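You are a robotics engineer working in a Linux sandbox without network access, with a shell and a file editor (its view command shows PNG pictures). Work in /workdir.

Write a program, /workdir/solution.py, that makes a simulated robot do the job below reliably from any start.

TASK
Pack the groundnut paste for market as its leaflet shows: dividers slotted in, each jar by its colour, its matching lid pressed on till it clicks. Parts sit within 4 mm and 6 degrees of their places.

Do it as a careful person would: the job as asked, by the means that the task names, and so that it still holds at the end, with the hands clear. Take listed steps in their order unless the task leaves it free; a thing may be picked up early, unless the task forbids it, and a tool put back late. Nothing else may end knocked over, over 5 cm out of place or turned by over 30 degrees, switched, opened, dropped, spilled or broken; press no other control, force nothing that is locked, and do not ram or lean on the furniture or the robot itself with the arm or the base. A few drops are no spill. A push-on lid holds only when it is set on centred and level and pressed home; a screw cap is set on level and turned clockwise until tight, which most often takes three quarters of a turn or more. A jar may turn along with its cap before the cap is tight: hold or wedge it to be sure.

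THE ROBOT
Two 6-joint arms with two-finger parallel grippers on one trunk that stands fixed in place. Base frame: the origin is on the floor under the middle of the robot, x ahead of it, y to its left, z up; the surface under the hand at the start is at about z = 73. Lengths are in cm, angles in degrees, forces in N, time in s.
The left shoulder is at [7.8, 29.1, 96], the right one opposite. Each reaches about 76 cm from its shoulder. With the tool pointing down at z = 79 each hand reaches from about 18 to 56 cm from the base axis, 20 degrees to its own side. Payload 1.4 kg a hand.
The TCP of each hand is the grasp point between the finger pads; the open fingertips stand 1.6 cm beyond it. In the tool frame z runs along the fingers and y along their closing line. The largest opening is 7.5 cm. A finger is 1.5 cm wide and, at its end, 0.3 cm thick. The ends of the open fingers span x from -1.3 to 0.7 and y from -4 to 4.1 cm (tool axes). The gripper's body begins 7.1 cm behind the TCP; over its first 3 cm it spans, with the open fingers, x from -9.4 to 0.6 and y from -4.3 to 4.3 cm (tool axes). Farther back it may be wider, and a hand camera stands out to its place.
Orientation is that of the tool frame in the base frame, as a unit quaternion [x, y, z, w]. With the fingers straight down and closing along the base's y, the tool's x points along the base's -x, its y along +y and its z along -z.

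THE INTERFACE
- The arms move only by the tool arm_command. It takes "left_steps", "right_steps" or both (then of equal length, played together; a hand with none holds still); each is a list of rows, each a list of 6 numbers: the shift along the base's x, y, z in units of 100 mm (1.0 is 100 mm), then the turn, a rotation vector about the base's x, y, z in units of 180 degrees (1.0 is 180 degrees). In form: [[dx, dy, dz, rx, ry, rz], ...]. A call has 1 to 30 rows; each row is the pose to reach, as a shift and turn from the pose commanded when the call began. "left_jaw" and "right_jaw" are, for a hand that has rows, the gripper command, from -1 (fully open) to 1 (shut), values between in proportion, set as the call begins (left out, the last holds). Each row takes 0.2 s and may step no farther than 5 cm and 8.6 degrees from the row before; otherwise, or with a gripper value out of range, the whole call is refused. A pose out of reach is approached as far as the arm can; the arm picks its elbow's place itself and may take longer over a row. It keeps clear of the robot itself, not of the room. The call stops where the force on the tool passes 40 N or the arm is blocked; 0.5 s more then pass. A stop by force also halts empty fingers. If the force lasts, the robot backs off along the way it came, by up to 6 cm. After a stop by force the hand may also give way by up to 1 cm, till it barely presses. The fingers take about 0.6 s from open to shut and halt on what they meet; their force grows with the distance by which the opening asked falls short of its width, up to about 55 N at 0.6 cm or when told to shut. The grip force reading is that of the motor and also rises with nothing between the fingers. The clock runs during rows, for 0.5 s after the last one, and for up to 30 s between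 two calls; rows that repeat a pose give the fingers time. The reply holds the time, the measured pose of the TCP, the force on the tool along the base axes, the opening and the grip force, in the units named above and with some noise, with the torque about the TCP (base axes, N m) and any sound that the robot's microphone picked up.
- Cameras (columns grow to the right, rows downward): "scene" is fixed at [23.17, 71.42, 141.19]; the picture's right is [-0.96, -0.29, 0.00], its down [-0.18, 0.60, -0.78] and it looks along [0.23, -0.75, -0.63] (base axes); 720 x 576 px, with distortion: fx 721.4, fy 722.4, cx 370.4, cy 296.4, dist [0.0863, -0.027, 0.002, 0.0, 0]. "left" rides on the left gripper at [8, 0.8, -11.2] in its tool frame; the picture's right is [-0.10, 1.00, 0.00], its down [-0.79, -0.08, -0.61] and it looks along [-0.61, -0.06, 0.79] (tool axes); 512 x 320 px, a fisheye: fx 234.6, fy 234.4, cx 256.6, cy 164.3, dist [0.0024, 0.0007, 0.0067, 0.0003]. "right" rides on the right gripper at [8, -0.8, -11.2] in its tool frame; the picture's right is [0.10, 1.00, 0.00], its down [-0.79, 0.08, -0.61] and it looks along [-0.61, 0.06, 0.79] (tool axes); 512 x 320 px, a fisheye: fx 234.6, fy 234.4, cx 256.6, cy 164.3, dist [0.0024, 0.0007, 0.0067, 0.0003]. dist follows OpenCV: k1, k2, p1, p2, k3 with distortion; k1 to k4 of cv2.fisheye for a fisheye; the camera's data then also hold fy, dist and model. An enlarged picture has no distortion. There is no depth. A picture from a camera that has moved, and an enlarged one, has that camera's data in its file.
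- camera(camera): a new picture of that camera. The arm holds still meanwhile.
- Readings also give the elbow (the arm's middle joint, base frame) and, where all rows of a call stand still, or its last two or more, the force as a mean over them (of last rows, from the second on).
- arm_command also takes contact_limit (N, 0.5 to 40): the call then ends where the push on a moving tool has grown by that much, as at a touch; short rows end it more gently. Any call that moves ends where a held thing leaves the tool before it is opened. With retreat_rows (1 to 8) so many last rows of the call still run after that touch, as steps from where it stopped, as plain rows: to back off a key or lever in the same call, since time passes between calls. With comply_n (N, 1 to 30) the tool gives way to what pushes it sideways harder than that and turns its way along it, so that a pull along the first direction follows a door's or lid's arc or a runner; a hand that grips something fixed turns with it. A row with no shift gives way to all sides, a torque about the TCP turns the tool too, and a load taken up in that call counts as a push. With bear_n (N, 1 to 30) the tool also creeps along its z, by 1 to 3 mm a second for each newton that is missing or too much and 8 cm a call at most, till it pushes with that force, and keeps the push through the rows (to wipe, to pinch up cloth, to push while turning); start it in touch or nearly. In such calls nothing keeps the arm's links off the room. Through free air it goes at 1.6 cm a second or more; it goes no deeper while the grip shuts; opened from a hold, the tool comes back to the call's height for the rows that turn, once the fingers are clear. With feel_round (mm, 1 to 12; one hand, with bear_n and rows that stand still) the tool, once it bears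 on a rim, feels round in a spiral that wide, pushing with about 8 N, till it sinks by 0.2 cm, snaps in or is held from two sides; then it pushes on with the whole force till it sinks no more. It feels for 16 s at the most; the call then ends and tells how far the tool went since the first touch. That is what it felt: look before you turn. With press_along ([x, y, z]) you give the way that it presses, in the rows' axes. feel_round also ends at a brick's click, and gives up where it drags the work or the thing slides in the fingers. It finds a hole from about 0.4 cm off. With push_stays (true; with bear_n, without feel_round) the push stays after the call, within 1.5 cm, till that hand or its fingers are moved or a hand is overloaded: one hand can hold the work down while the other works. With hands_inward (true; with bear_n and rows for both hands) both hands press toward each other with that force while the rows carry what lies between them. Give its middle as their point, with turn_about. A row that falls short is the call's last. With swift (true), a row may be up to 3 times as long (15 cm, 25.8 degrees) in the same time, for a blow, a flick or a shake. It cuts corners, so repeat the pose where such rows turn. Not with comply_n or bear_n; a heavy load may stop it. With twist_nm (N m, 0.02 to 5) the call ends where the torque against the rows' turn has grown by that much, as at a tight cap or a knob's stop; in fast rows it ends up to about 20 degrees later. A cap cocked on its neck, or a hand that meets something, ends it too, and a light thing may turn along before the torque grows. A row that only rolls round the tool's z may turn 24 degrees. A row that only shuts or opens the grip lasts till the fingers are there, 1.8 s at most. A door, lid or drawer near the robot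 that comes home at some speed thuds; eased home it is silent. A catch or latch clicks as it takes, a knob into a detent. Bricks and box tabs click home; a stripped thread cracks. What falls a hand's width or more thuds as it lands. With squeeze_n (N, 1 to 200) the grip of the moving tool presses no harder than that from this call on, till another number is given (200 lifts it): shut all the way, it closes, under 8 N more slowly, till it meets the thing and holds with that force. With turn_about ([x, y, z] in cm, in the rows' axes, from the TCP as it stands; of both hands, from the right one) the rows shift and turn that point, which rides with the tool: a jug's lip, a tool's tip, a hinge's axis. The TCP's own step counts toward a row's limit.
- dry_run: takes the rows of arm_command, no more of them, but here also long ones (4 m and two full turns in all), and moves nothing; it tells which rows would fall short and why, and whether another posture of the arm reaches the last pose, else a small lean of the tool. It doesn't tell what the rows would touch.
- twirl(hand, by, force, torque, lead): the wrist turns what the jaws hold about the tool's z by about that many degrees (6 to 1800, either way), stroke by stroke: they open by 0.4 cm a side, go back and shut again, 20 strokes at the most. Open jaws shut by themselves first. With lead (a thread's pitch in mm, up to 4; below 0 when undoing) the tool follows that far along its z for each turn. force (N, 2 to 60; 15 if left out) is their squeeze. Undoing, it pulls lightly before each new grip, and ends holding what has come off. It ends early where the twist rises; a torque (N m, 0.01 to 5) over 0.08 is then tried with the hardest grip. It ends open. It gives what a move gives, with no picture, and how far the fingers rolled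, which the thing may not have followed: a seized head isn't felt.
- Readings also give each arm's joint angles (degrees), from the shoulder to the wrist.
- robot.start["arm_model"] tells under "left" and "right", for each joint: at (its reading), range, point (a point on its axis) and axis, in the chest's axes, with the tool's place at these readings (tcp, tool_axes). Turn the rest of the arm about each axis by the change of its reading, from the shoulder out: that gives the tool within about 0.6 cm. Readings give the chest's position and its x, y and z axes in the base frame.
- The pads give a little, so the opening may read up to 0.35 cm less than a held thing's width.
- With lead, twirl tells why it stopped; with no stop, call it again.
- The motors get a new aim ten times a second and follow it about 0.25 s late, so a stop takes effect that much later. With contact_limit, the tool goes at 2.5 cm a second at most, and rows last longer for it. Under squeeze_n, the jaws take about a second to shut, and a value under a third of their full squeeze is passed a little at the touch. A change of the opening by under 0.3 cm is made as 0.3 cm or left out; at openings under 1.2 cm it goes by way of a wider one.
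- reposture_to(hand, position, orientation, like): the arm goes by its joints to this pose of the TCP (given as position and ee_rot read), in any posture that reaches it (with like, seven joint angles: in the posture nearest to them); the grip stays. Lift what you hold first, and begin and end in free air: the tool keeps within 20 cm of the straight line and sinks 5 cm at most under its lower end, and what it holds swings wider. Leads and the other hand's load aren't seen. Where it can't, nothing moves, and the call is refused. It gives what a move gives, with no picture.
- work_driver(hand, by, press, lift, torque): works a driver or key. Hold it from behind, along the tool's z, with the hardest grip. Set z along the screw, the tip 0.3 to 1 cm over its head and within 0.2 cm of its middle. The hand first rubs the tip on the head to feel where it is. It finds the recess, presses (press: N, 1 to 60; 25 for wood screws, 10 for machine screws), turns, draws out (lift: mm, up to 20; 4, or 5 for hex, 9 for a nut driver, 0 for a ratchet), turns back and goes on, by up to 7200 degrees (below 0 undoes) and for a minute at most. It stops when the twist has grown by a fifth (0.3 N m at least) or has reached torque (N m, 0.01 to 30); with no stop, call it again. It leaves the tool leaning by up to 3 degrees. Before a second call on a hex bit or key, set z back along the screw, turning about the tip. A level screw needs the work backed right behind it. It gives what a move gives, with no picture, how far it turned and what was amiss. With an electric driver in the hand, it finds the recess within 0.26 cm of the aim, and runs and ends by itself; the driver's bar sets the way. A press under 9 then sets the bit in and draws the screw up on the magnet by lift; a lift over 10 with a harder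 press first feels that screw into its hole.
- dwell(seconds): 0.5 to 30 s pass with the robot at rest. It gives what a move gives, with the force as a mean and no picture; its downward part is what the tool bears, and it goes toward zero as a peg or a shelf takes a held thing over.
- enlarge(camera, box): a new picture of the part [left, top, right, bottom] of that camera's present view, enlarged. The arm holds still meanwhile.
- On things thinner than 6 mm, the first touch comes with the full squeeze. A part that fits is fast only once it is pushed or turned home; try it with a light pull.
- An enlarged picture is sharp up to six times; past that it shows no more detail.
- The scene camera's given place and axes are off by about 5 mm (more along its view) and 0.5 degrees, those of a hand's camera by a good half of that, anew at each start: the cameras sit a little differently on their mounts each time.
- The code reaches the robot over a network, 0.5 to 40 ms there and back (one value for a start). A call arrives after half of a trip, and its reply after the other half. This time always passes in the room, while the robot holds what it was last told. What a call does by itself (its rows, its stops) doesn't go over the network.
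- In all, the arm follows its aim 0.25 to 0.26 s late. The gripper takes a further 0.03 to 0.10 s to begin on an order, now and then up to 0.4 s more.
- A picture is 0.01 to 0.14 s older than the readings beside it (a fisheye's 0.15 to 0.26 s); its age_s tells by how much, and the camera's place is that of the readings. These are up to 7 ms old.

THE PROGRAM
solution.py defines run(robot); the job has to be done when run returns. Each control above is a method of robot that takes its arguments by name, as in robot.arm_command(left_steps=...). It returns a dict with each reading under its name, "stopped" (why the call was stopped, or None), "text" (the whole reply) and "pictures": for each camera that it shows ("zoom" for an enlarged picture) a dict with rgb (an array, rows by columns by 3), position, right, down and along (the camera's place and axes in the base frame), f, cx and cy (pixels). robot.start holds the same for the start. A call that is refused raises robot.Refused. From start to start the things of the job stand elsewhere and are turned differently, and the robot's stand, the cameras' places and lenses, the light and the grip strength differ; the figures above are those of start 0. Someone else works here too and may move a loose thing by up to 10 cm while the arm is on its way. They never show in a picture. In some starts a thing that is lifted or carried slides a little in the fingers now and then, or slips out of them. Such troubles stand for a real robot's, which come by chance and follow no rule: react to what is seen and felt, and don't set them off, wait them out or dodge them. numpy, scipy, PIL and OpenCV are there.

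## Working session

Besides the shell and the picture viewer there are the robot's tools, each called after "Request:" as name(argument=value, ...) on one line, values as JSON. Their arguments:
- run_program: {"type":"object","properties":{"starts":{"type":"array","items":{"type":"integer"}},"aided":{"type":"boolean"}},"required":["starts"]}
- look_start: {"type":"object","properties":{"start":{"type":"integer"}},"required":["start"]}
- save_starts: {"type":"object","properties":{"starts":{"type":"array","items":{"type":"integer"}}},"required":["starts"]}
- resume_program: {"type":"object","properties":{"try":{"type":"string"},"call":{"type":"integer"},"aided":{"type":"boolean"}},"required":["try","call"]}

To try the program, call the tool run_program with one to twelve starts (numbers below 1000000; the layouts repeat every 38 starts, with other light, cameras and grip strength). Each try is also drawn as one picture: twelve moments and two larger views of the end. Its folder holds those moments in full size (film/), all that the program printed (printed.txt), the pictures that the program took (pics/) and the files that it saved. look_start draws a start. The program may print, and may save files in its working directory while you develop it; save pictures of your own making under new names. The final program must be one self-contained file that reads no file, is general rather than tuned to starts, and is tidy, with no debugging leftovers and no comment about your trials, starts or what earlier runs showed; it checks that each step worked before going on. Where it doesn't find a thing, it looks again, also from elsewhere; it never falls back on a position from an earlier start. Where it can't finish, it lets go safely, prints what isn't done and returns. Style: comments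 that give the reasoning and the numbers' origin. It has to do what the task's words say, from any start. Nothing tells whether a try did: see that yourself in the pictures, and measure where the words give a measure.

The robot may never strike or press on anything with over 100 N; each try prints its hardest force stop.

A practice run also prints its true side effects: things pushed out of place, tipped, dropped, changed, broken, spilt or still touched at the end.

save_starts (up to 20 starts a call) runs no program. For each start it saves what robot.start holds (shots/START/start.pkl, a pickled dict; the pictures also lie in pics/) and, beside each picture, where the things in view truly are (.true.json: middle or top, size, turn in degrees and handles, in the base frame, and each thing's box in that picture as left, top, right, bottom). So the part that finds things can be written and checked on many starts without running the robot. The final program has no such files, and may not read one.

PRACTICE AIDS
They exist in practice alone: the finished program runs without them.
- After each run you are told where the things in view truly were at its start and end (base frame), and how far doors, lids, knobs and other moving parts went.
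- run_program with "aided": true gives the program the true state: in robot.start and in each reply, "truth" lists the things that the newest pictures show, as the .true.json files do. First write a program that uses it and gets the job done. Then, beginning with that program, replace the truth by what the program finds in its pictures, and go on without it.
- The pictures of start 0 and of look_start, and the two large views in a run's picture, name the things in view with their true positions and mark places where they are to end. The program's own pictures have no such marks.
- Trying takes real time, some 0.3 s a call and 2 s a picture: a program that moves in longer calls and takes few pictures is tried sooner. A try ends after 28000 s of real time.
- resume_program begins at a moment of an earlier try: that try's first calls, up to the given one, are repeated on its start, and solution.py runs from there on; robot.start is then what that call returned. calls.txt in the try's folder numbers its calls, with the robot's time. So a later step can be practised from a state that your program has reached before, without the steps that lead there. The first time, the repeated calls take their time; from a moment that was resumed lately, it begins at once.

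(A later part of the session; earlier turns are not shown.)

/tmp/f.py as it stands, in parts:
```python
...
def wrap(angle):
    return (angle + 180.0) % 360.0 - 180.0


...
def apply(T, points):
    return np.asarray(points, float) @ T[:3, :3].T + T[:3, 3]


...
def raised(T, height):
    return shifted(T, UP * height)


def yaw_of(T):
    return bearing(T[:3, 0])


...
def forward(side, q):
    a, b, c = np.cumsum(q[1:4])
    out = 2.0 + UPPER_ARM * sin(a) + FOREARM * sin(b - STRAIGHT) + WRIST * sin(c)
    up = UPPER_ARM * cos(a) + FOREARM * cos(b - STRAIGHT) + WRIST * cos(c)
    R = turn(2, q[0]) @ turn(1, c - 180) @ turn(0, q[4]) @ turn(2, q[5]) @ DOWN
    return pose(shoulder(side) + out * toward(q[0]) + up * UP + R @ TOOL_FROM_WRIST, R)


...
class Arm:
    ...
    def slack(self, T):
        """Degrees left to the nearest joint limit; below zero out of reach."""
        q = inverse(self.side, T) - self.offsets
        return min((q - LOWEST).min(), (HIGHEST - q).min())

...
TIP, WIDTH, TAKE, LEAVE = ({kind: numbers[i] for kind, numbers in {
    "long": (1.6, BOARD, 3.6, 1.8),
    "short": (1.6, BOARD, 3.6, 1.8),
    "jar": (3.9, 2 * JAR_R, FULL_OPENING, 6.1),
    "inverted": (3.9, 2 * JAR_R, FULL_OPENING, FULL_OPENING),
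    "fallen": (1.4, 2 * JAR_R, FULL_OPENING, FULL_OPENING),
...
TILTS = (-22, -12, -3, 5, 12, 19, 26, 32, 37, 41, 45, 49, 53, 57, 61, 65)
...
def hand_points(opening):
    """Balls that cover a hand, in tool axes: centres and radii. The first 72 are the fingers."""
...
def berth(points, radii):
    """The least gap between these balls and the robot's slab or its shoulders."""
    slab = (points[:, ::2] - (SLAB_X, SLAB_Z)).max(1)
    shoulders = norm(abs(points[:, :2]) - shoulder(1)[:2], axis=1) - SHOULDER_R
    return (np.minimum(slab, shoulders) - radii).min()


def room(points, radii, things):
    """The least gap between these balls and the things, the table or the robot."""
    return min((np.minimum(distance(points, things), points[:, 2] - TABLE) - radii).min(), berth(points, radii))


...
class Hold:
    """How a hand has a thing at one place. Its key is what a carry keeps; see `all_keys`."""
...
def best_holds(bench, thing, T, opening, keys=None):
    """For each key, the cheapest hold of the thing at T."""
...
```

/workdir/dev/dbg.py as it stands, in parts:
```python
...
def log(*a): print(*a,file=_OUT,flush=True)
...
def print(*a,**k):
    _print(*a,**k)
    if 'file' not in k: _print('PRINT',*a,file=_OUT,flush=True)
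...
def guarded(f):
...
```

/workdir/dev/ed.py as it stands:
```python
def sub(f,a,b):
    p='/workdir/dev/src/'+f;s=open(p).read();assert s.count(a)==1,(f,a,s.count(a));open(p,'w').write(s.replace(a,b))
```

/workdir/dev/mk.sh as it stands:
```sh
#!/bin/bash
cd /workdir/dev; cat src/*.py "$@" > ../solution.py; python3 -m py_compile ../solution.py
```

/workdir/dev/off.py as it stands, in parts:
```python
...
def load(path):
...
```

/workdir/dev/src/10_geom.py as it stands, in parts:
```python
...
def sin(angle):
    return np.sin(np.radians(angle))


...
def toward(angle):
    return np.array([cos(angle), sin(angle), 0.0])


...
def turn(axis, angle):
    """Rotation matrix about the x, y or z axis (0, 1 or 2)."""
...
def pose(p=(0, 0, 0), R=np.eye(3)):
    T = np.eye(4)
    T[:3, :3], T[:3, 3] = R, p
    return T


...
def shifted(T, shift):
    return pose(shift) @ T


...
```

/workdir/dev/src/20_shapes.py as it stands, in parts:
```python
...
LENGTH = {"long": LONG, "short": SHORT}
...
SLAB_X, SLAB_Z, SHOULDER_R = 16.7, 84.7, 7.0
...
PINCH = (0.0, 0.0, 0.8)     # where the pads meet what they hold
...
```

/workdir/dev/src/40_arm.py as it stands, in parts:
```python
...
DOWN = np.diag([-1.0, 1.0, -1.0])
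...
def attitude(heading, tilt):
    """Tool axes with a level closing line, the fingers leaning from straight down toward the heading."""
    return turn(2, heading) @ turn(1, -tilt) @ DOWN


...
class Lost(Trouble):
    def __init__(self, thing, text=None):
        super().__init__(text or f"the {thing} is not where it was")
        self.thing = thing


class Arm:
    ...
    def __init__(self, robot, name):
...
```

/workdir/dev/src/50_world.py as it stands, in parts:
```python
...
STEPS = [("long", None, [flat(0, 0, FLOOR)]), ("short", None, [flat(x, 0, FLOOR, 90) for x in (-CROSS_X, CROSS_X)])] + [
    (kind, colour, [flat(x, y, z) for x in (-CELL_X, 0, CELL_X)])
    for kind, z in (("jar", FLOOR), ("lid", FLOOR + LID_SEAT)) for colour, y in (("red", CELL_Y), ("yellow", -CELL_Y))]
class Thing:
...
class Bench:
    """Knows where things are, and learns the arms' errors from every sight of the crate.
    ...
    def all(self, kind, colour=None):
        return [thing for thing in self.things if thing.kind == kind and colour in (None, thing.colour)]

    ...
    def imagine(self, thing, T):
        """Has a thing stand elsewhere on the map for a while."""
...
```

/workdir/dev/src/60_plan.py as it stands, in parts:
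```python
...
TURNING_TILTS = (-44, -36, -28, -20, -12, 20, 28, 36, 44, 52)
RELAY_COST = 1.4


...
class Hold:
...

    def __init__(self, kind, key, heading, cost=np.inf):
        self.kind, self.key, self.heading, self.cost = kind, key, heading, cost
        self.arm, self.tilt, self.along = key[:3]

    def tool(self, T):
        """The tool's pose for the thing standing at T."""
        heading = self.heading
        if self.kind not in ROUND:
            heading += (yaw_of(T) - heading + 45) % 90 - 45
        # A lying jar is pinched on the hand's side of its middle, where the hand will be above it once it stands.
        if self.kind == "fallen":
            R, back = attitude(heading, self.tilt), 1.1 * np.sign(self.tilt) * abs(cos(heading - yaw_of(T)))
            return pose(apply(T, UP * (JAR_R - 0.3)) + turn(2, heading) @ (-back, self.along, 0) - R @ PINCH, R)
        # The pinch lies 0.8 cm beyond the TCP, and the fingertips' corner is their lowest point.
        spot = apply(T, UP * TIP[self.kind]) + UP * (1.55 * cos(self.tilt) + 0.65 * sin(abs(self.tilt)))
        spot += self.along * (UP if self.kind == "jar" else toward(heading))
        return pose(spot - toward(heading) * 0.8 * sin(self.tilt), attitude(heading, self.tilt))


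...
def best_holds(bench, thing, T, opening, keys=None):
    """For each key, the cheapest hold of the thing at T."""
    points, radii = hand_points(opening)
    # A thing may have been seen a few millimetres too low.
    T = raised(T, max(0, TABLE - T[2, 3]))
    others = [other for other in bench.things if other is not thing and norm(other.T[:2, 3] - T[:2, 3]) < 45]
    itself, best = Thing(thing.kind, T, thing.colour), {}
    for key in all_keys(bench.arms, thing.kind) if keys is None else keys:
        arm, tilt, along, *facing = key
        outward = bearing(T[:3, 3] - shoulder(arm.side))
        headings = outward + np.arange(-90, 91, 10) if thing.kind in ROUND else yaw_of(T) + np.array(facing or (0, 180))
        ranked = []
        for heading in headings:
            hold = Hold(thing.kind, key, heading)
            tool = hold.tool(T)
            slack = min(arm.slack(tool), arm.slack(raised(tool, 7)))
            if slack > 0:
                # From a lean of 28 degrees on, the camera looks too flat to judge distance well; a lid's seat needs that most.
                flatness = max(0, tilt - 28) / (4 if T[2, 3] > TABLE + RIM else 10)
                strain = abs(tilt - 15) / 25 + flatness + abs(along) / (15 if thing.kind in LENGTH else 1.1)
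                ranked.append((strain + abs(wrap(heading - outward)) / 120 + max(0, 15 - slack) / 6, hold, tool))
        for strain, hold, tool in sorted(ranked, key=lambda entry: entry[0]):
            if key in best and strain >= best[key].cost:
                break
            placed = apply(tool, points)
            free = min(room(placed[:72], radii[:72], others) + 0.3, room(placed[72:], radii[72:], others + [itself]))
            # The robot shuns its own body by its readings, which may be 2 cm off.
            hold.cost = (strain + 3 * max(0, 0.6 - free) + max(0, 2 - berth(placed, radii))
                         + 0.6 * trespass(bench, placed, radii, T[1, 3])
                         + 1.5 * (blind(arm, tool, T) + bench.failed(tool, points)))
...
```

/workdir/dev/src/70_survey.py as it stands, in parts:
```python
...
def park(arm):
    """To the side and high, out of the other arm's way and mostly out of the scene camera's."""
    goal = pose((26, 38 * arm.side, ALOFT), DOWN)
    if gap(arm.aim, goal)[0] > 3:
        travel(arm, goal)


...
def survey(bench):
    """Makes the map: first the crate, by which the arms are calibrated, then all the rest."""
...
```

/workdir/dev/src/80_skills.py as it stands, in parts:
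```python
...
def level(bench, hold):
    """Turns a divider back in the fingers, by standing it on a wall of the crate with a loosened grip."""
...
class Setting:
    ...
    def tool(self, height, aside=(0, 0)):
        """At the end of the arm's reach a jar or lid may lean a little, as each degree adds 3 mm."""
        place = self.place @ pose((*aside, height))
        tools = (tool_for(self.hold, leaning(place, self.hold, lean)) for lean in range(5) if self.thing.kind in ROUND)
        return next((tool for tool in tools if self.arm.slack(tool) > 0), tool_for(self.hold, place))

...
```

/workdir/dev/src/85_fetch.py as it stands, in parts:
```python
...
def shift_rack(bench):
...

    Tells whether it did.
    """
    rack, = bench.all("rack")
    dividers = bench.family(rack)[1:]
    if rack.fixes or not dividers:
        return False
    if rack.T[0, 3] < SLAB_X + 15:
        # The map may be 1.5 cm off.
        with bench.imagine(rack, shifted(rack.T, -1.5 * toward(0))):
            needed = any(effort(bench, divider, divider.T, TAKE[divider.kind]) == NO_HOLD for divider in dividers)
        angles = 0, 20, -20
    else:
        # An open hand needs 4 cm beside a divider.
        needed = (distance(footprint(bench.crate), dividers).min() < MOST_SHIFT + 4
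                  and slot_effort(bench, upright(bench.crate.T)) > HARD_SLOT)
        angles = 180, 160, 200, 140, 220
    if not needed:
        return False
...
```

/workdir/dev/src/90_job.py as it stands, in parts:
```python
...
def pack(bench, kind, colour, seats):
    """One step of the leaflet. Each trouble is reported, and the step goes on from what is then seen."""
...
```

```bash
cd /workdir/dev; cat t_37.py | head -30; cat off.py | head -30; sed -n 1,60p src/20_shapes.py; grep -n '"rack"' src/*.py | cut -c1-200
```

```text
from off import *
lib.note=lambda *a:None
b=load('/workdir/runs/047_start37/s675.pkl')
t=b.all('lid')[0];print(t.T[:3,3])
H=best_holds(b,t,t.T,7.5)
for k,h in H.items(): print(k[0].name,k[1],round(h.heading),round(h.cost,1))
h=H[b.arms[0],12,0.0];tool=h.tool(t.T);pts,r=hand_points(7.5);P=apply(tool,pts)
i=np.argsort(P[:,0]-r)[:6];print(P[i],r[i]);print(inverse(1,tool));print(limbs(1,tool)[::3])
from lib import *
import pickle,json
def note(*a):
    if len(a)>1 and isinstance(a[1],Fit): FITS.append(a)
import lib;lib.note=note;FITS=[]
SEATS=[s for x in STEPS for s in x[2]]
_P={}
def pic(run,at):
    if run not in _P: _P[run]=[(f,json.load(open(f))) for f in glob.glob(f'{run}/pics/*_zoom.json')]
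    f,p=min(_P[run],key=lambda e:norm(e[1]['position']-at));return dict(p,rgb=cv2.imread(f[:-4]+'png')[:,:,::-1])
def load(path):
    d=pickle.load(open(path,'rb'));b=Bench.__new__(Bench);b.state=d['state'];b.cov=d['cov'];b.zone=d['zone'];b.arms=[];b.failures=[];b.blanks=[];b.home=d['home'][0] if isinstance(d['home'],list) else d['home']
    b.things=[Thing(k,T,c) for k,T,c,_,_ in d['things']];b.crate=b.all('crate')[0]
    for t,(_,_,_,c,s) in zip(b.things,d['things']): t.carrier=None if c is None else b.things[c];t.seat=None if s is None else SEATS[s]
    for i,(name,x) in enumerate(zip(('left','right'),d['arms'])):
        a=Arm.__new__(Arm);a.name=name;a.side=1-2*i;a.offsets=b.state[6*i:6*i+6];(a.rest,a.unsure,a.mount,a.given_mount,h,a.grip,ho)=x
        a.joints=a.rest;a.opening=7.5;a.views=[];a.held=None if h is None else b.things[h];a.hold=ho and Hold(ho[0],(a,ho[1],ho[2]),ho[3]);b.arms.append(a)
    if 'arm' not in d: return b
    a=b.arms[d['arm']=='right'];a.joints=d['joints'];a.opening=d['opening']
    v=View(pic(os.path.dirname(path),(forward(a.side,a.joints)@a.given_mount)[:3,3]));v.joints=d['joints'];a.place(v)
    return b,a,v,d
def looks(pat,who=None):
    for f in sorted(glob.glob(f'/workdir/runs/{pat}/L*.pkl'),key=lambda f:(os.path.dirname(f),int(f.split('/L')[-1][:-4]))):
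        d=pickle.load(open(f,'rb'))
        if who is None or who(d): yield f
def held_kind(d):
    h=d['arms'][d['arm']=='right'][4];return None if h is None else d['things'][h][0]
def true_of(d,kind,p):
    return min((t for t in d['truth'] if kind in t['name'] and 'rack' not in t['name']),key=lambda t:norm(t['centre']-p),default=None)
def true_crate(d):

# ---------------------------------------------------------------------------
# The things of the job. Their sizes were measured in enlarged pictures.
# ---------------------------------------------------------------------------

TABLE = 73.0
# The crate: x runs along it, y toward its red wall, z up from the table.
CRATE_X, CRATE_Y, RIM = 10.7, 7.4, 4.6
WALL, LINER, FLOOR, SLOT = 0.6, 0.5, 0.8, 0.8
CROSS_X = 3.3           # the short dividers' slots lie this far from the middle
CELL_X, CELL_Y = 6.6, 3.3
# Dividers: x runs along them, z up from their lower edge.
LONG, SHORT, BOARD, BOARD_H = 20.0, 13.4, 0.6, 3.6
LENGTH = {"long": LONG, "short": SHORT}
RACK_PITCH, RACK_FLOOR = 4.2, 0.8
JAR_R, JAR_H, NECK_R, FOIL_R, SHOULDER, LABEL = 2.7, 6.2, 2.35, 2.17, 4.95, (1.3, 4.55)
LID_R, LID_H = 2.7, 1.6
# A fallen jar: x runs toward its mouth, z up from what it lies on. This is the jar's own frame in that one.
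LYING = pose((-JAR_H / 2, 0, JAR_R), turn(1, 90))
ON_ITS_HEAD = pose((0, 0, JAR_H), turn(1, 180))
LID_SEAT = 5.0          # a lid that is home has its lower edge at the jar's shoulder
# The leaflet is an A3 sheet that leans back by 30 degrees; x runs away from the robot.
LEAFLET_Y, LEAFLET_BACK, LEAFLET_H = 21.0, 15.0, 26.0
# The arms stand on a slab: its front, its top and the berth that a shoulder needs, as dry_run tells them.
SLAB_X, SLAB_Z, SHOULDER_R = 16.7, 84.7, 7.0

# Each stuff's colour as log(R/G) and log(G/B): these hardly change with the
# light, and only the difference between two stuffs is ever used. "gloss" is the
# top of a yellow lid, which the lamp's reflection makes paler.
STUFFS = {
    "table": (0.28, 0.10), "wood": (0.30, 0.35), "pale": (0.20, 0.30), "red": (1.15, -0.15),
    "yellow": (0.25, 1.45), "gloss": (0.2, 1.1), "paste": (0.48, 0.75), "foil": (0.0, -0.15), "dark": (0.0, -0.15),
    "paper": (0.0, -0.1), "hidden": (0.0, 0.0),
}
STUFF_ID = {name: i for i, name in enumerate(STUFFS)}
CHROMA = np.array(list(STUFFS.values()))


def crate_shape():
    x, y, zs = CRATE_X - WALL, CRATE_Y - WALL, (FLOOR, RIM)
    parts = [box((-CRATE_X, CRATE_X), (-CRATE_Y, CRATE_Y), (0, FLOOR), "wood", 0.05)]
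    for s, paint in ((1, "red"), (-1, "yellow")):
        parts.append(box((-CRATE_X, CRATE_X), (s * y, s * CRATE_Y), zs, paint, 0.05))
        parts.append(box((s * x, s * CRATE_X), (-y, y), zs, "wood", 0.05))
        for xs in ((-x, -CROSS_X - SLOT / 2), (-CROSS_X + SLOT / 2, CROSS_X - SLOT / 2), (CROSS_X + SLOT / 2, x)):
            parts.append(box(xs, (s * (y - LINER), s * y), zs, "wood", 0.1))
        for ys in ((LINER - y, -SLOT / 2), (SLOT / 2, y - LINER)):
            parts.append(box((s * (x - LINER), s * x), ys, zs, "wood", 0.1))
    return parts


def divider_shape(length, stuff="pale"):
    """The long one is notched twice from above, a short one once from below."""
    ys, half, end = (-BOARD / 2, BOARD / 2), BOARD_H / 2, length / 2
    notches, whole, cut, side = ((-CROSS_X, CROSS_X), (0, half), (half, BOARD_H), 1) if length == LONG else \
        ((0,), (half, BOARD_H), (0, half), -1)
    stops = [-end] + [x + s * SLOT / 2 for x in notches for s in (-1, 1)] + [end]
    teeth = [box(xs, ys, cut, stuff, seam=-side) for xs in zip(stops[::2], stops[1::2])]
    return [box((-end, end), ys, whole, stuff, seam=side)] + teeth

src/20_shapes.py:87:SHAPES = {"crate": lambda _: CRATE, "leaflet": lambda _: LEAFLET, "rack": lambda _: rack_shape(),
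src/20_shapes.py:104:    "rack": [box((-5, 5), (-5.5, 5.5), (0, 1.8), "wood")],
src/70_survey.py:260:    for kind, colour in [("leaflet", None), ("rack", None)] + list(itertools.product(("jar", "lid"), COLOURS)):
src/70_survey.py:262:        family = [model] + (rack_load(model) if kind == "rack" else [])
src/70_survey.py:267:            bench.things += [thing] + (rack_load(thing) if kind == "rack" else [])
src/85_fetch.py:116:    rack, = bench.all("rack")
```

```bash
cd /workdir/dev; cat lib.py | head; cat > t_386.py <<'E'
from off import *
lib.note=lambda *a:None
np.set_printoptions(precision=2,suppress=True,linewidth=200)
def show(H): return ' '.join(f'{k[0].name[0]}{k[1]}/{k[2]}@{wrap(h.heading):.0f}:{h.cost:.1f}' for k,h in H.items())
for f in ('s147','L152'):
    b=load(f'/workdir/runs/071_start386/{f}.pkl'); b=b[0] if isinstance(b,tuple) else b
    print(f,'crate',b.crate.T[:3,3],yaw_of(b.crate.T))
    for t in b.all('short'):
        print(' take',t.T[:3,3],round(yaw_of(t.T)),show(best_holds(b,t,t.T,TAKE['short'])))
    for s in STEPS[1][2]:
        print(' leave',(b.crate.T@s)[:3,3],show(best_holds(b,t,b.crate.T@s,LEAVE['short'])))
    t=min(b.all('short'),key=lambda t:t.T[0,3]);pts,r=hand_points(TAKE['short'])
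    oth=[o for o in b.things if o is not t]
    for a in b.arms:
        for hd in (0,180):
            for tilt in TILTS[:10]:
                h=Hold('short',(a,tilt,-2.6),yaw_of(t.T)+hd);T=h.tool(t.T);P=apply(T,pts)
                sl=min(a.slack(T),a.slack(raised(T,7)))
                if sl>-5 and f=='L152': print('   ',a.name,round(wrap(h.heading)),tilt,'slack',round(sl,1),'fing',round(room(P[:72],r[:72],oth),2),'body',round(room(P[72:],r[72:],oth+[t]),2),'berth',round(berth(P,r),2))
E
python3 t_386.py
```

```text
import glob,os,sys
from util import *
for _f in sorted(glob.glob('/workdir/dev/src/*.py')): exec(compile(open(_f).read(),_f,'exec'),globals())
np.set_printoptions(precision=2,suppress=True,linewidth=170)
def overlay(view,bodies,others=(),k=1.0,im=None,col=None):
    if im is None:
        im=np.clip(view.rgb[:,:,::-1],0,255).astype('uint8').copy()
        if k!=1: im=cv2.resize(im,None,fx=k,fy=k,interpolation=cv2.INTER_CUBIC)
    o=Outline(view,bodies,others)
    if len(o.points):
s147 crate [38.36 10.29 73.01] -87.82667602406136
 take [24.86  8.28 73.77] -80 l-22/-2.6@-80:2.0 l-12/-2.6@-80:1.5 l-3/-2.6@-80:1.1 l5/-2.6@-80:0.8 l12/-2.6@-80:0.5 l19/-2.6@-80:0.6 l26/-2.6@-80:0.9 l32/-2.6@-80:2.1 r-12/-2.6@100:2.0 r-3/-2.6@100:1.2 r5/-2.6@100:0.9 r12/-2.6@100:0.6 r19/-2.6@100:0.6 r26/-2.6@100:0.9 r32/-2.6@100:1.6 r37/-2.6@100:2.3 r41/-2.6@100:2.8 r45/-2.6@100:3.4 r49/-2.6@100:3.9 r53/-2.6@100:4.5
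 take [20.73  7.53 73.74] -80 r32/-2.6@100:4.8 r37/-2.6@100:5.0 r41/-2.6@100:5.2 r45/-2.6@100:5.4 r49/-2.6@100:5.6 r53/-2.6@100:6.2
 leave [38.24 13.59 73.79] l-12/-2.6@2:3.0 l-3/-2.6@2:2.2 l5/-2.6@2:1.4 l12/-2.6@2:0.5 l19/-2.6@2:0.6 l26/-2.6@2:0.9 l32/-2.6@2:1.5 l37/-2.6@2:2.2 l41/-2.6@2:2.8 l45/-2.6@2:4.0 l49/-2.6@2:4.1 l53/-2.6@2:5.4 r19/-2.6@2:0.9 r26/-2.6@2:1.0 r32/-2.6@2:1.7 r37/-2.6@2:2.4 r41/-2.6@2:2.9 r45/-2.6@2:4.2 r49/-2.6@2:4.3 r53/-2.6@2:5.1
 leave [38.49  6.99 73.82] l-12/-2.6@2:3.0 l-3/-2.6@2:2.3 l5/-2.6@2:1.4 l12/-2.6@2:0.6 l19/-2.6@2:0.6 l26/-2.6@2:0.9 l32/-2.6@2:1.6 l37/-2.6@2:2.3 l41/-2.6@2:2.8 l45/-2.6@2:3.4 l49/-2.6@2:3.9 l53/-2.6@2:4.8 r-3/-2.6@2:4.0 r5/-2.6@2:1.5 r12/-2.6@2:0.7 r19/-2.6@2:0.7 r26/-2.6@2:1.0 r32/-2.6@2:1.6 r37/-2.6@2:2.3 r41/-2.6@2:2.9 r45/-2.6@2:3.5 r49/-2.6@2:4.0 r53/-2.6@2:4.9
L152 crate [38.36 10.29 73.01] -87.82667602406136
 take [24.86  8.28 73.77] -80 l-22/-2.6@-80:2.0 l-12/-2.6@-80:1.5 l-3/-2.6@-80:1.1 l5/-2.6@-80:0.8 l12/-2.6@-80:0.5 l19/-2.6@-80:0.6 l26/-2.6@-80:0.9 l32/-2.6@-80:2.1 r-12/-2.6@100:2.0 r-3/-2.6@100:1.2 r5/-2.6@100:0.9 r12/-2.6@100:0.6 r19/-2.6@100:0.6 r26/-2.6@100:0.9 r32/-2.6@100:1.6 r37/-2.6@100:2.3 r41/-2.6@100:2.8 r45/-2.6@100:3.4 r49/-2.6@100:3.9 r53/-2.6@100:4.5
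 take [20.73  7.53 73.74] -80 r32/-2.6@100:4.8 r37/-2.6@100:5.0 r41/-2.6@100:5.2 r45/-2.6@100:5.4 r49/-2.6@100:5.6 r53/-2.6@100:6.2
 leave [38.24 13.59 73.79] l-12/-2.6@2:3.0 l-3/-2.6@2:2.2 l5/-2.6@2:1.4 l12/-2.6@2:0.5 l19/-2.6@2:0.6 l26/-2.6@2:0.9 l32/-2.6@2:1.5 l37/-2.6@2:2.2 l41/-2.6@2:2.8 l45/-2.6@2:4.0 l49/-2.6@2:4.1 l53/-2.6@2:5.4 r19/-2.6@2:0.9 r26/-2.6@2:1.0 r32/-2.6@2:1.7 r37/-2.6@2:2.4 r41/-2.6@2:2.9 r45/-2.6@2:4.2 r49/-2.6@2:4.3 r53/-2.6@2:5.1
 leave [38.49  6.99 73.82] l-12/-2.6@2:3.0 l-3/-2.6@2:2.3 l5/-2.6@2:1.4 l12/-2.6@2:0.6 l19/-2.6@2:0.6 l26/-2.6@2:0.9 l32/-2.6@2:1.6 l37/-2.6@2:2.3 l41/-2.6@2:2.8 l45/-2.6@2:3.4 l49/-2.6@2:3.9 l53/-2.6@2:4.8 r-3/-2.6@2:4.0 r5/-2.6@2:1.5 r12/-2.6@2:0.7 r19/-2.6@2:0.7 r26/-2.6@2:1.0 r32/-2.6@2:1.6 r37/-2.6@2:2.3 r41/-2.6@2:2.9 r45/-2.6@2:3.5 r49/-2.6@2:4.0 r53/-2.6@2:4.9
    left -80 -22 slack 22.3 fing -0.68 body -0.46 berth -0.68
    left -80 -12 slack 32.1 fing -0.87 body -0.68 berth -0.87
    left -80 -3 slack 37.5 fing -1.04 body -0.88 berth -1.04
    left -80 5 slack 29.6 fing -1.19 body -1.05 berth -1.19
    left -80 12 slack 22.8 fing -1.31 body -1.2 berth -1.31
    left -80 19 slack 16.2 fing -1.44 body -1.35 berth -1.44
    left -80 26 slack 9.9 fing -1.55 body -1.49 berth -1.55
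    left -80 32 slack 4.6 fing -1.65 body -1.61 berth -1.65
    left -80 37 slack 0.4 fing -1.72 body -1.7 berth -1.72
    left -80 41 slack -2.8 fing -1.77 body -1.75 berth -1.77
    right 100 -22 slack 1.9 fing -1.77 body -2.12 berth -2.12
    right 100 -12 slack 16.8 fing -1.67 body -1.75 berth -1.75
    right 100 -3 slack 28.9 fing -1.53 body -1.59 berth -1.59
    right 100 5 slack 38.9 fing -1.37 body -1.17 berth -1.37
    right 100 12 slack 47.5 fing -1.22 body -0.33 berth -1.22
    right 100 19 slack 51.5 fing -0.47 body -0.15 berth -0.47
    right 100 26 slack 44.4 fing -0.17 body 0.03 berth -0.17
    right 100 32 slack 38.8 fing -0.04 body 0.18 berth -0.04
    right 100 37 slack 34.4 fing 0.07 body 0.31 berth 0.07
    right 100 41 slack 31.1 fing 0.16 body 0.41 berth 0.16
```

```bash
cd /workdir/dev; grep -n -A26 "^map" /workdir/runs/071_start386/log.txt | cut -c1-150; grep -A8 "PLAN short" /workdir/runs/071_start386/log.txt | cut -c1-150; sed -n 60,110p src/20_shapes.py; cat mos.py
```

```text
19:map crate(39,12) leaflet(61,19) rack(21,9) long divider(25,10) short divider(21,9) short divider(17,8) red jar(40,27) red jar(26,34) red jar(53,24)
20-PLAN shift rack [3.95 1.44] [0.] left 12 call 44
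21-    [11] rack score 0.81 n 356 z 0.6 [-0.09  0.03 -0.58 -0.31 -0.26  0.12]
22-    [12] long divider score 0.91 n 119 z 0.5 [-0.15 -0.01  0.15  0.03  0.06 -0.05]
23-    [13] long divider score 0.87 n 105 z 0.5 [ 0.1   0.02 -0.04 -0.04  0.07  0.04]
24-  take miss [0.09 0.14 0.05]
25-  grip 0.51
26-    [14] rack score 0.63 n 293 z 1.1 [ 0.21 -0.28  0.19 -0.27 -0.3  -0.02]
27-  DONE [24.53 10.08]
28-  hardest 3.8702317706416585 [20.2]
29-PLAN long divider [28.66 10.91] [0. 0.] right 19 0.0 100 1.0 call 60
30-    [15] rack score 0.82 n 449 z 2.0 [ 0.18 -0.15  0.45  0.33 -1.8  -0.13]
31-    [16] long divider score 0.72 n 89 z 0.6 [ 0.05  0.03 -0.5   0.09 -0.    0.01]
32-    [17] long divider score 0.66 n 90 z 0.6 [ 0.05 -0.03  0.   -0.05 -0.06 -0.08]
33-  take miss [ 0.06 -0.12 -0.3 ]
34-  grip 0.51
35-    [18] held long divider score 0.51 n 51 z 0.6 [-0.   -0.1  -0.    0.    0.03 -0.01]
36-    [19] crate0 score 0.80 n 512 z 1.8 [ 0.18 -0.01  0.12  0.31  0.23 -0.  ]
37-    [20] held long divider score 0.43 n 75 z 0.2 [ 0.01 -0.13  0.02  0.   -0.   -0.  ]
38-     misfit [-0.11 -0.22  9.53 -0.11 -0.28  9.32] 0.9  78
39-    [21] crate0 score 0.71 n 447 z 1.3 [-0.    0.24 -0.06  0.18  0.03  0.11]
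40-    [22] held long divider score 0.78 n 115 z 3.1 [-0.    0.43 -0.01 -2.4  -0.01  0.61]
41-    [23] held long divider score 0.53 n 46 z 0.5 [-0.   -0.   -0.    0.04 -0.02  0.01]
42-    [24] crate0 score 0.80 n 625 z 0.9 [ 0.13 -0.21  0.05  0.01  0.12  0.1 ]
43-    [25] held long divider score 0.57 n 49 z 0.3 [-0.02  0.05 -0.04  0.    0.01 -0.  ]
44-     misfit [ 0.49  0.04  6.89  0.48 -0.22  7.53] 2.4  87
45-    [26] crate0 score 0.80 n 629 z 0.8 [-0.02 -0.21  0.02 -0.09  0.09 -0.02]
PLAN short divider [20.73  7.53] [3.3 0. ] right 32 -2.6 100 6.5 call 147
    [53] rack score 0.86 n 460 z 1.9 [-0.28  0.65 -1.43 -0.44  0.    0.1 ]
PRINT Trouble: the short divider needs another hold.
TROUBLE the short divider needs another hold [('<genexpr>', 2841), ('advance', 2799), ('take', 1833), ('grip', 1795)] call 152
  hardest 5.359197592391434 [np.float64(5.5), np.float64(5.5), np.float64(5.5)]
PRINT Trouble: no hold of the short divider reaches its place.
TROUBLE no hold of the short divider reaches its place [('<genexpr>', 2841), ('advance', 2798), ('choose', 2722), ('route', 1427)] call 156
  hardest 5.359197592391434 [np.float64(5.5), np.float64(5.5), np.float64(5.5)]
PRINT Trouble: no hold of the short divider reaches its place.


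def jar_shape(colour):
    return [Drum(JAR_R, (0, LABEL[0]), "paste", bevel=(0.15, 0)), Drum(JAR_R, LABEL, colour),
            Drum(JAR_R, (LABEL[1], SHOULDER), "paste", bevel=(0, 0.2)),
            Drum(NECK_R, (SHOULDER, JAR_H - 0.01), "paste", bevel=(0, 0.2)),
            Drum(FOIL_R, (JAR_H - 0.01, JAR_H), "paste", "foil")]


def lid_shape(colour):
    return [Drum(LID_R, (0, LID_H), colour, "gloss" if colour == "yellow" else colour, bevel=(0.05, 0.1))]


def capped_shape(colour):
    return jar_shape(colour)[:3] + [Drum(LID_R, (LID_SEAT, LID_SEAT + LID_H), colour, bevel=(0.05, 0.1))]


def rack_shape():
    rails = [box((-5, 5), (k * RACK_PITCH + s * 0.4, k * RACK_PITCH + s * 0.9), (RACK_FLOOR, 1.8), "table")
             for k in (-1, 0, 1) for s in (-1, 1)]
    return [box((-5, 5), (-5.5, 5.5), (0, RACK_FLOOR), "table")] + rails


CRATE = crate_shape()
SLAB_MASK = box((0, SLAB_X + 0.6), (-60, 60), (TABLE, SLAB_Z), "hidden")
LEAFLET = [Block([(x, s * LEAFLET_Y, z) for x, z in ((0, 0), (LEAFLET_BACK, 0), (LEAFLET_BACK, LEAFLET_H))
                  for s in (-1, 1)], "paper")]
SHAPES = {"crate": lambda _: CRATE, "leaflet": lambda _: LEAFLET, "rack": lambda _: rack_shape(),
          "long": lambda _: divider_shape(LONG), "short": lambda _: divider_shape(SHORT),
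          "jar": jar_shape, "lid": lid_shape, "capped": capped_shape,
          # The foil of a lying jar mirrors the brown table.
          "fallen": lambda colour: [Placed(LYING, solid) for solid in jar_shape(colour)[:4]],
          "inverted": lambda colour: [Placed(ON_ITS_HEAD, solid) for solid in jar_shape(colour)[:4]],
          # Only for planning: a piece of the crate's wall, and the room that all jars will take up.
          "wall": lambda _: [], "load": lambda _: []}
ROUND = ("jar", "lid", "capped", "inverted")
UPSET = ("fallen", "inverted")
LOOSE = ("jar", "lid")      # what may be stood on the table on its way
# Plainer solids, for keeping clear of things.
HULLS = {
    "crate": [box((-CRATE_X, CRATE_X), (-CRATE_Y, CRATE_Y), (0, FLOOR), "wood")]
    + [box((-CRATE_X, CRATE_X), (s * CRATE_Y, s * (CRATE_Y - WALL - LINER)), (0, RIM), "wood") for s in (-1, 1)]
    + [box((s * CRATE_X, s * (CRATE_X - WALL - LINER)), (-CRATE_Y, CRATE_Y), (0, RIM), "wood") for s in (-1, 1)],
    "leaflet": LEAFLET,
    "rack": [box((-5, 5), (-5.5, 5.5), (0, 1.8), "wood")],
    "long": [box((-LONG / 2, LONG / 2), (-BOARD / 2, BOARD / 2), (0, BOARD_H), "pale")],
    "short": [box((-SHORT / 2, SHORT / 2), (-BOARD / 2, BOARD / 2), (0, BOARD_H), "pale")],
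    "jar": [Drum(JAR_R, (0, JAR_H), "paste")],
    "fallen": [Placed(LYING, Drum(JAR_R, (0, JAR_H), "paste"))],
    "inverted": [Drum(JAR_R, (0, JAR_H), "paste")],
    "lid": [Drum(LID_R, (0, LID_H), "paste")],
import sys,glob,cv2,numpy as np
# mos.py run first last [scale] [cols]: mosaic of the program's pictures
d,a,b=sys.argv[1],int(sys.argv[2]),int(sys.argv[3]);s=int(sys.argv[4]) if len(sys.argv)>4 else 256;c=int(sys.argv[5]) if len(sys.argv)>5 else 5
F=sorted((int(f.split('/')[-1].split('_')[0]),f) for f in glob.glob(f'/workdir/runs/{d}/pics/*.png'))
I=[]
for n,f in F:
    if a<=n<=b:
        im=cv2.imread(f);k=s/max(im.shape[:2]);im=cv2.resize(im,None,fx=k,fy=k,interpolation=cv2.INTER_AREA);t=np.zeros((s,s,3),'uint8');t[:im.shape[0],:im.shape[1]]=im[:s,:s]
        cv2.putText(t,f.split('/')[-1][:-4],(3,14),0,.5,(0,255,0),1);I.append(t)
I+=[I[0]*0]*(-len(I)%c)
cv2.imwrite('/workdir/dev/v.png',np.vstack([np.hstack(I[i:i+c]) for i in range(0,len(I),c)]))
```

```bash
cd /workdir/runs/071_start386; python3 - <<'E'
import cv2,numpy as np
I=[cv2.resize(cv2.imread(f'f{n:04d}.jpg'),(440,440)) for n in (11,13,14,15,18,53)]
cv2.imwrite('/workdir/dev/v.png',np.vstack([np.hstack(I[:3]),np.hstack(I[3:])]))
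E
```

```text
(no output)
```

View /workdir/dev/v.png

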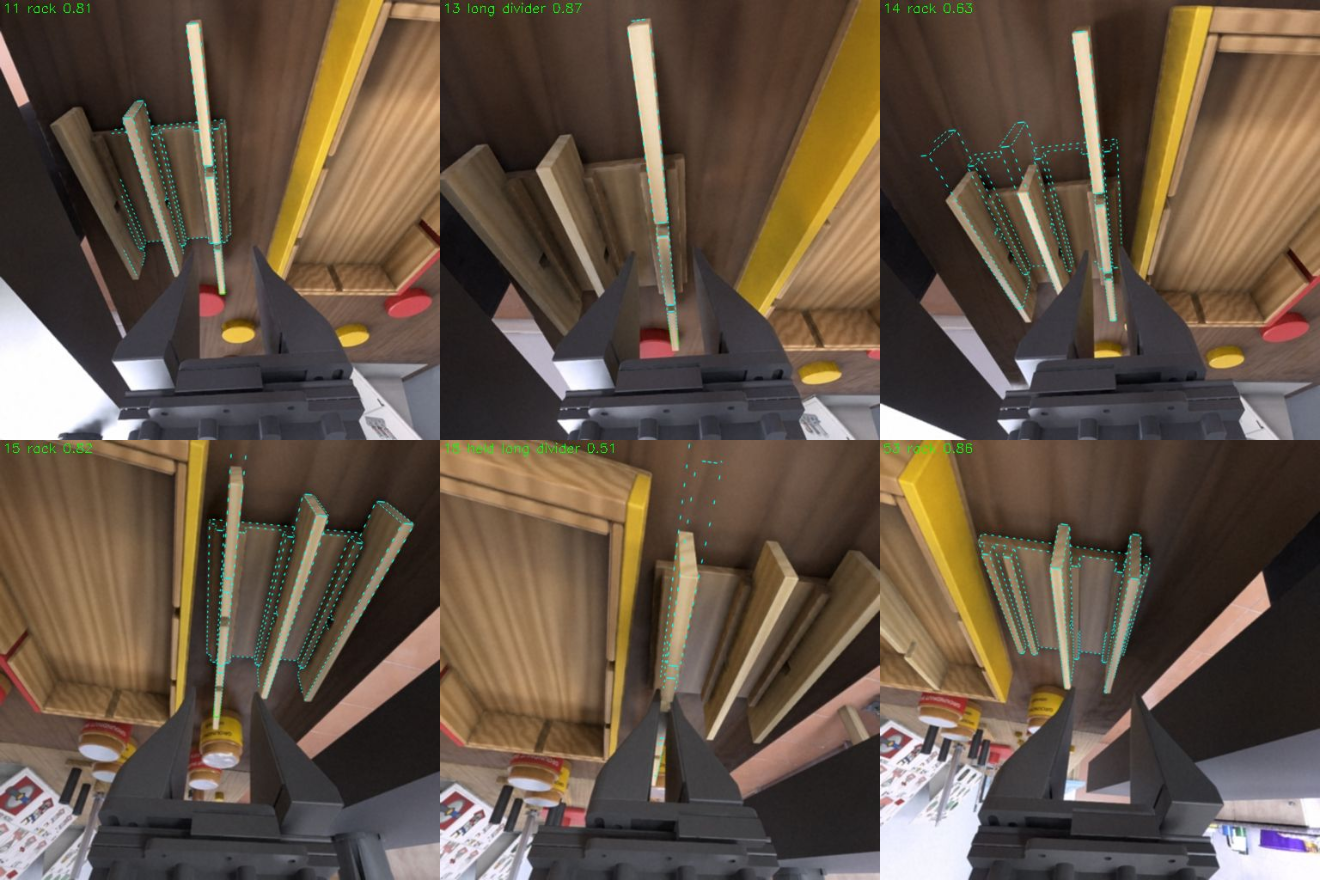

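Request:
save_starts(starts=[424,462,500,538,576,614,652,690,728,766,429,467,505,440,478,516,417,455,493,531])

```text
shots/424: start.pkl, pics/000_scene.true.json, pics/000_right.true.json, pics/000_left.true.json
shots/462: start.pkl, pics/000_scene.true.json, pics/000_right.true.json, pics/000_left.true.json
shots/500: start.pkl, pics/000_scene.true.json, pics/000_right.true.json, pics/000_left.true.json
shots/538: start.pkl, pics/000_scene.true.json, pics/000_right.true.json, pics/000_left.true.json
shots/576: start.pkl, pics/000_scene.true.json, pics/000_right.true.json, pics/000_left.true.json
shots/614: start.pkl, pics/000_scene.true.json, pics/000_right.true.json, pics/000_left.true.json
shots/652: start.pkl, pics/000_scene.true.json, pics/000_right.true.json, pics/000_left.true.json
shots/690: start.pkl, pics/000_scene.true.json, pics/000_right.true.json, pics/000_left.true.json
shots/728: start.pkl, pics/000_scene.true.json, pics/000_right.true.json, pics/000_left.true.json
shots/766: start.pkl, pics/000_scene.true.json, pics/000_right.true.json, pics/000_left.true.json
shots/429: start.pkl, pics/000_scene.true.json, pics/000_right.true.json, pics/000_left.true.json
shots/467: start.pkl, pics/000_scene.true.json, pics/000_right.true.json, pics/000_left.true.json
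shots/505: start.pkl, pics/000_scene.true.json, pics/000_right.true.json, pics/000_left.true.json
shots/440: start.pkl, pics/000_scene.true.json, pics/000_right.true.json, pics/000_left.true.json
shots/478: start.pkl, pics/000_scene.true.json, pics/000_right.true.json, pics/000_left.true.json
shots/516: start.pkl, pics/000_scene.true.json, pics/000_right.true.json, pics/000_left.true.json
shots/417: start.pkl, pics/000_scene.true.json, pics/000_right.true.json, pics/000_left.true.json
shots/455: start.pkl, pics/000_scene.true.json, pics/000_right.true.json, pics/000_left.true.json
shots/493: start.pkl, pics/000_scene.true.json, pics/000_right.true.json, pics/000_left.true.json
shots/531: start.pkl, pics/000_scene.true.json, pics/000_right.true.json, pics/000_left.true.json
```

```bash
cd /workdir; python3 - <<'E'
import glob,json,collections
R=collections.defaultdict(list)
for d in glob.glob('shots/*'):
    s=int(d.split('/')[-1].replace('start',''));S={};C=None
    for f in glob.glob(d+'/**/*.true.json',recursive=True):
        L=json.load(open(f));L=L['things'] if isinstance(L,dict) else L
        for t in L:
            if 'short' in t['name']: S[tuple(t['centre'][:2])]=t['yaw']
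            if 'crate' in t['name']: C=t['centre']
    if len(S)==2:
        p=min(S)
        if p[0]<22.5: R[s%38].append((s,round(p[0],1),round(p[1],1),round(S[p]),C and round(C[0],1)))
for k,v in sorted(R.items()): print(k,sorted(v,key=lambda e:e[1]))
E
```

```text
6 [(538, 17.7, 9.0, -80, 39.7), (614, 17.7, 9.0, -80, 39.7), (576, 17.7, 9.0, -80, 39.7), (500, 17.7, 9.0, -80, 39.7), (424, 17.7, 9.0, -80, 39.7), (462, 17.7, 9.0, -80, 39.7), (766, 17.7, 9.0, -80, 39.7), (6, 17.7, 9.0, -80, 39.7), (728, 17.7, 9.0, -80, 39.7), (690, 17.7, 9.0, -80, 39.7), (652, 17.7, 9.0, -80, 39.7)]
22 [(516, 18.4, -2.5, -95, 41.5), (22, 18.4, -2.5, -95, 41.5), (440, 18.4, -2.5, -95, 41.5), (478, 18.4, -2.5, -95, 41.5)]
32 [(32, 21.6, -14.7, -95, 46.2)]
```

```bash
cd /workdir/dev; grep -n "def attitude" -A8 src/*.py | cut -d- -f3- ; grep -n "def rotation" -A4 src/10_geom.py; grep -n "def twist" -A8 src/10_geom.py; grep -n "PINCH =" -B2 src/*.py; sed -n 1,75p src/70_survey.py; grep -n "Hold(" src/*.py
```

```text
src/40_arm.py:58:def attitude(heading, tilt):
    """Tool axes with a level closing line, the fingers leaning from straight down toward the heading."""
    return turn(2, heading) @ turn(1, -tilt) @ DOWN


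def dithered(rows):
    """Joint readings from (readings, size), swung to and fro by that share of the dead bands."""
    return [q + DEAD_BAND * size * (-1) ** (i // 2) for i, (q, size) in enumerate(rows)]

44:def rotation(vector):
45-    return Rotation.from_rotvec(vector, degrees=True).as_matrix()
46-
47-
48-def rotvec(R):
82:def twist(v, pivot):
83-    """The motion that turns by v[:3] about the pivot and shifts by v[3:]."""
84-    R = rotation(v[:3])
85-    return pose(pivot + v[3:] - R @ pivot, R)
86-
87-
88-def between(A, B, t):
89-    R = rotation(t * rotvec(B[:3, :3] @ A[:3, :3].T)) @ A[:3, :3]
90-    return pose(A[:3, 3] + t * (B[:3, 3] - A[:3, 3]), R)
src/20_shapes.py-127-
src/20_shapes.py-128-
src/20_shapes.py:129:PINCH = (0.0, 0.0, 0.8)     # where the pads meet what they hold


# ---------------------------------------------------------------------------
# Getting about, and surveying the bench
# ---------------------------------------------------------------------------

# A lidded jar in the crate stands 7.5 cm high, and a plain move may sag by 1 cm.
CRUISE = TABLE + 9.2
# Things of the neighbouring benches stand up to 21 cm high.
ALOFT = TABLE + 28
# High places to look from, each for either arm: how far before the crate, how far
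# from it toward the arm's own side, and the lean.
LOOKOUTS = ((24, 12, -8), (4, 16, 8), (13, 3, 0))
MORE_LOOKOUTS = ((14, 24, 0), (24, 0, -15), (0, 5, 15))
# The same from where a lost thing was last seen.
NEAR_LOOKOUTS = ((8, 0, 0), (0, 9, 12), (0, -9, 12))
COLOURS = ("red", "yellow")


def lowest(arm, tool):
    """The height of the lowest point of a hand and its load; over the robot's slab the hand counts as lower."""
    points, radii = hand_points(arm.opening)
    x, _, z = apply(tool, points).T - radii
    low = (z - (x < SLAB_X + 1) * (SLAB_Z + 1 - CRUISE)).min()
    if arm.held:
        low = min(low, apply(tool @ arm.grip, arm.held.hull[0].corners)[:, 2].min())
    return low


def travel(arm, goal, **options):
    """Up, over everything in a straight line, and down to the goal."""
    start, poses = arm.aim, []
    joints = inverse(arm.side, start), inverse(arm.side, goal)
    for t in np.linspace(0, 1, 13):
        # The wrist turns as its joints would, so it never passes their limits.
        R = forward(arm.side, joints[0] + t * (joints[1] - joints[0]))[:3, :3]
        T = pose(between(start, goal, t)[:3, 3], R)
        # Between a high and a low place, most of the way is gone high.
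        T[2, 3] = min(start[2, 3] + 4 * t * max(0, goal[2, 3] - start[2, 3]),
                      max(start[2, 3], goal[2, 3]), goal[2, 3] + 4 * (1 - t) * max(0, start[2, 3] - goal[2, 3]))
        poses.append(raised(T, max(0, CRUISE - lowest(arm, T))))
    arm.glide(poses + [goal], **options)


def within_reach(arm, goal):
    """A pose to look from, drawn back toward the shoulder as far as the arm needs."""
    while arm.slack(goal) < 6 and norm((goal[:3, 3] - shoulder(arm.side))[:2]) > 35:
        goal = shifted(goal, unit((shoulder(arm.side) - goal[:3, 3]) * [1, 1, 0]))
    return goal


def park(arm):
    """To the side and high, out of the other arm's way and mostly out of the scene camera's."""
    goal = pose((26, 38 * arm.side, ALOFT), DOWN)
    if gap(arm.aim, goal)[0] > 3:
        travel(arm, goal)


def call_up(bench, arm):
    """Only one arm works at a time."""
    for other in bench.arms:
        if other is not arm:
            park(other)


def lookouts(bench, arms, spots, thing=None):
    """Views of the bench from one high place after another, round the crate or another thing."""
    for arm, (x, y, tilt) in itertools.product(arms, spots):
        call_up(bench, arm)
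        middle = (thing or bench.crate).T[:3, 3] if bench.crate else (50, 0)
        travel(arm, within_reach(arm, pose((max(21, middle[0] - x), middle[1] + y * arm.side, ALOFT), attitude(0, tilt))))
        yield arm.look(wide=True)


def search_views(bench, first):
src/60_plan.py:132:            hold = Hold(thing.kind, key, heading)
src/80_skills.py:154:            takes[key] = Hold(thing.kind, key, arm.hold.heading, abs(key[1] - needed) / 2)
```

```bash
cd /workdir/dev; cat > t_ed.py <<'E'
from ed import sub
sub('40_arm.py','''def attitude(heading, tilt):
    """Tool axes with a level closing line, the fingers leaning from straight down toward the heading."""
    return turn(2, heading) @ turn(1, -tilt) @ DOWN
''','''def attitude(heading, tilt, roll=0):
    """Tool axes whose fingers lean from straight down toward the heading; without a roll, their closing line is level."""
    return turn(2, heading) @ turn(0, roll) @ turn(1, -tilt) @ DOWN
''')
sub('60_plan.py','''RELAY_COST = 1.4
''','''# A divider can tip by 11 degrees in the rack's groove. A hand that rolls with it by 8 gains 1 cm of room from the slab.
ROLLS = (0, -8, 8)
RELAY_COST = 1.4
''')
sub('60_plan.py','''    def __init__(self, kind, key, heading, cost=np.inf):
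        self.kind, self.key, self.heading, self.cost = kind, key, heading, cost
''','''    def __init__(self, kind, key, heading, cost=np.inf, roll=0):
        self.kind, self.key, self.heading, self.cost, self.roll = kind, key, heading, cost, roll
''')
sub('60_plan.py','''        return pose(spot - toward(heading) * 0.8 * sin(self.tilt), attitude(heading, self.tilt))
''','''        R = attitude(heading, self.tilt, self.roll)
        return pose(spot - R @ PINCH * [1, 1, 0], R)
''')
sub('60_plan.py','''    itself, best = Thing(thing.kind, T, thing.colour), {}
''','''    itself, best = Thing(thing.kind, T, thing.colour), {}
    rolls = ROLLS if thing.kind in LENGTH and T[0, 3] < SLAB_X + 8 else (0,)
''')
sub('60_plan.py','''        for heading in headings:
            hold = Hold(thing.kind, key, heading)
''','''        for heading, roll in itertools.product(headings, rolls):
            hold = Hold(thing.kind, key, heading, roll=roll)
''')
sub('60_plan.py','''                ranked.append((strain + abs(wrap(heading - outward)) / 120 + max(0, 15 - slack) / 6, hold, tool))
''','''                strain += abs(wrap(heading - outward)) / 120 + abs(roll) / 7
                ranked.append((strain + max(0, 15 - slack) / 6, hold, tool))
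''')
E
python3 t_ed.py; grep -n "def turn" -A8 src/10_geom.py; cat > t_386.py <<'E'
from off import *
lib.note=lambda *a:None
def show(H): return ' '.join(f'{k[0].name[0]}{k[1]}r{h.roll}:{h.cost:.1f}' for k,h in H.items())
b=load(f'/workdir/runs/071_start386/s147.pkl')
rack,=b.all('rack')
for dx in (1,0,-.5,-1,-1.3):
    with b.imagine(rack,shifted(rack.T,(dx,0,0))):
        t=min(b.all('short'),key=lambda t:t.T[0,3])
        print(dx,t.T[:3,3],show(best_holds(b,t,t.T,TAKE['short'])))
b=load(f'/workdir/runs/071_start386/s44.pkl')
for t in b.all('short')+b.all('long'): print(t,t.T[:3,3],show(best_holds(b,t,t.T,TAKE['short']))[:300])
E
python3 t_386.py
```

```text
34:def turn(axis, angle):
35-    """Rotation matrix about the x, y or z axis (0, 1 or 2)."""
36-    i, j = (axis + 1) % 3, (axis + 2) % 3
37-    R = np.eye(3)
38-    R[i, i] = R[j, j] = cos(angle)
39-    R[j, i] = sin(angle)
40-    R[i, j] = -R[j, i]
41-    return R
42-
1 [21.73  7.53 73.74] l-22r0:3.7 l-12r-8:3.7 l-3r-8:3.6 l5r-8:3.5 l12r-8:3.4 l19r-8:3.6 l26r-8:4.4 l32r-8:6.3 r-3r8:4.7 r5r8:3.6 r12r8:3.1 r19r8:2.8 r26r8:2.8 r32r0:2.9 r37r0:3.3 r41r0:3.7 r45r0:4.1 r49r0:4.6 r53r0:5.3
0 [20.73  7.53 73.74] l-22r-8:6.1 l-12r-8:5.4 l-3r-8:5.8 r12r8:5.1 r19r8:4.1 r26r8:3.5 r32r8:3.9 r37r8:4.5 r41r8:5.0 r45r0:5.4 r49r0:5.6 r53r0:6.2
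-0.5 [20.23  7.53 73.74] r19r8:4.5 r26r8:3.9 r32r8:4.4 r37r8:5.0 r41r8:5.5 r45r8:6.0 r49r8:6.5 r53r0:7.7
-1 [19.73  7.53 73.74] r26r8:5.5 r32r8:5.6 r37r8:5.9 r41r8:6.2 r45r8:6.5 r49r8:7.0 r53r8:9.6
-1.3 [19.43  7.53 73.74] r41r8:7.4 r45r8:7.6 r49r8:9.4 r53r8:9.9
short divider [21.17  9.2  73.8 ] l-22r-8:5.6 l-12r-8:4.2 l-3r-8:4.1 l5r-8:4.3 l12r-8:4.8 r5r8:5.2 r12r8:3.7 r19r8:3.3 r26r0:3.0 r32r0:3.1 r37r0:3.7 r41r0:4.2 r45r0:4.6 r49r0:5.1 r53r0:5.6
short divider [17.04  8.46 73.8 ] 
long divider [25.31  9.94 73.8 ] l-22r0:1.9 l-22r0:2.3 l-22r0:2.4 l-12r0:1.4 l-12r0:1.7 l-12r0:1.8 l-3r0:1.0 l-3r0:1.3 l-3r0:1.5 l5r0:0.7 l5r0:1.0 l5r0:1.1 l12r0:0.4 l12r0:0.7 l12r0:0.9 l19r0:0.4 l19r0:0.8 l19r0:1.3 l26r0:0.7 l26r0:1.7 l26r0:2.3 l32r0:1.6 l32r0:3.0 l32r0:3.6 l37r0:5.9 l41r0:6.4 l41r0:7.3 r-22r0:4.4 r-12r0:2.1 r-12r
```

```bash
cd /workdir/dev; cat > t_ed.py <<'E'
from ed import sub
sub('85_fetch.py','''        # The map may be 1.5 cm off.
        with bench.imagine(rack, shifted(rack.T, -1.5 * toward(0))):
''','''        # The map may be 1.5 cm off, and 1 cm more spares the hand a roll.
        with bench.imagine(rack, shifted(rack.T, -2.5 * toward(0))):
''')
E
python3 t_ed.py; cat > x_div.py <<'E'
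def _r(robot):
    b=Bench(robot);survey(b)
    try:
        for st in STEPS[:2]: pack(b,*st)
        print('dividers in')
    except Trouble as t: print('Not finished',t)
    for a in b.arms: park(a)
_grip=grip
def grip(bench,thing,hold):
    try: _grip(bench,thing,hold)
    finally:
        a=hold.arm;pts,r=hand_points(a.opening)
        if a.held: log('  GRIPPED',thing,'roll',a.hold.roll,'berth',round(berth(apply(a.tool,pts),r),2),'read',round(berth(apply(forward(a.side,a.joints),pts),r),2))
run=guarded(_r)
E
./mk.sh dbg.py x_div.py
```

```text
(no output)
```

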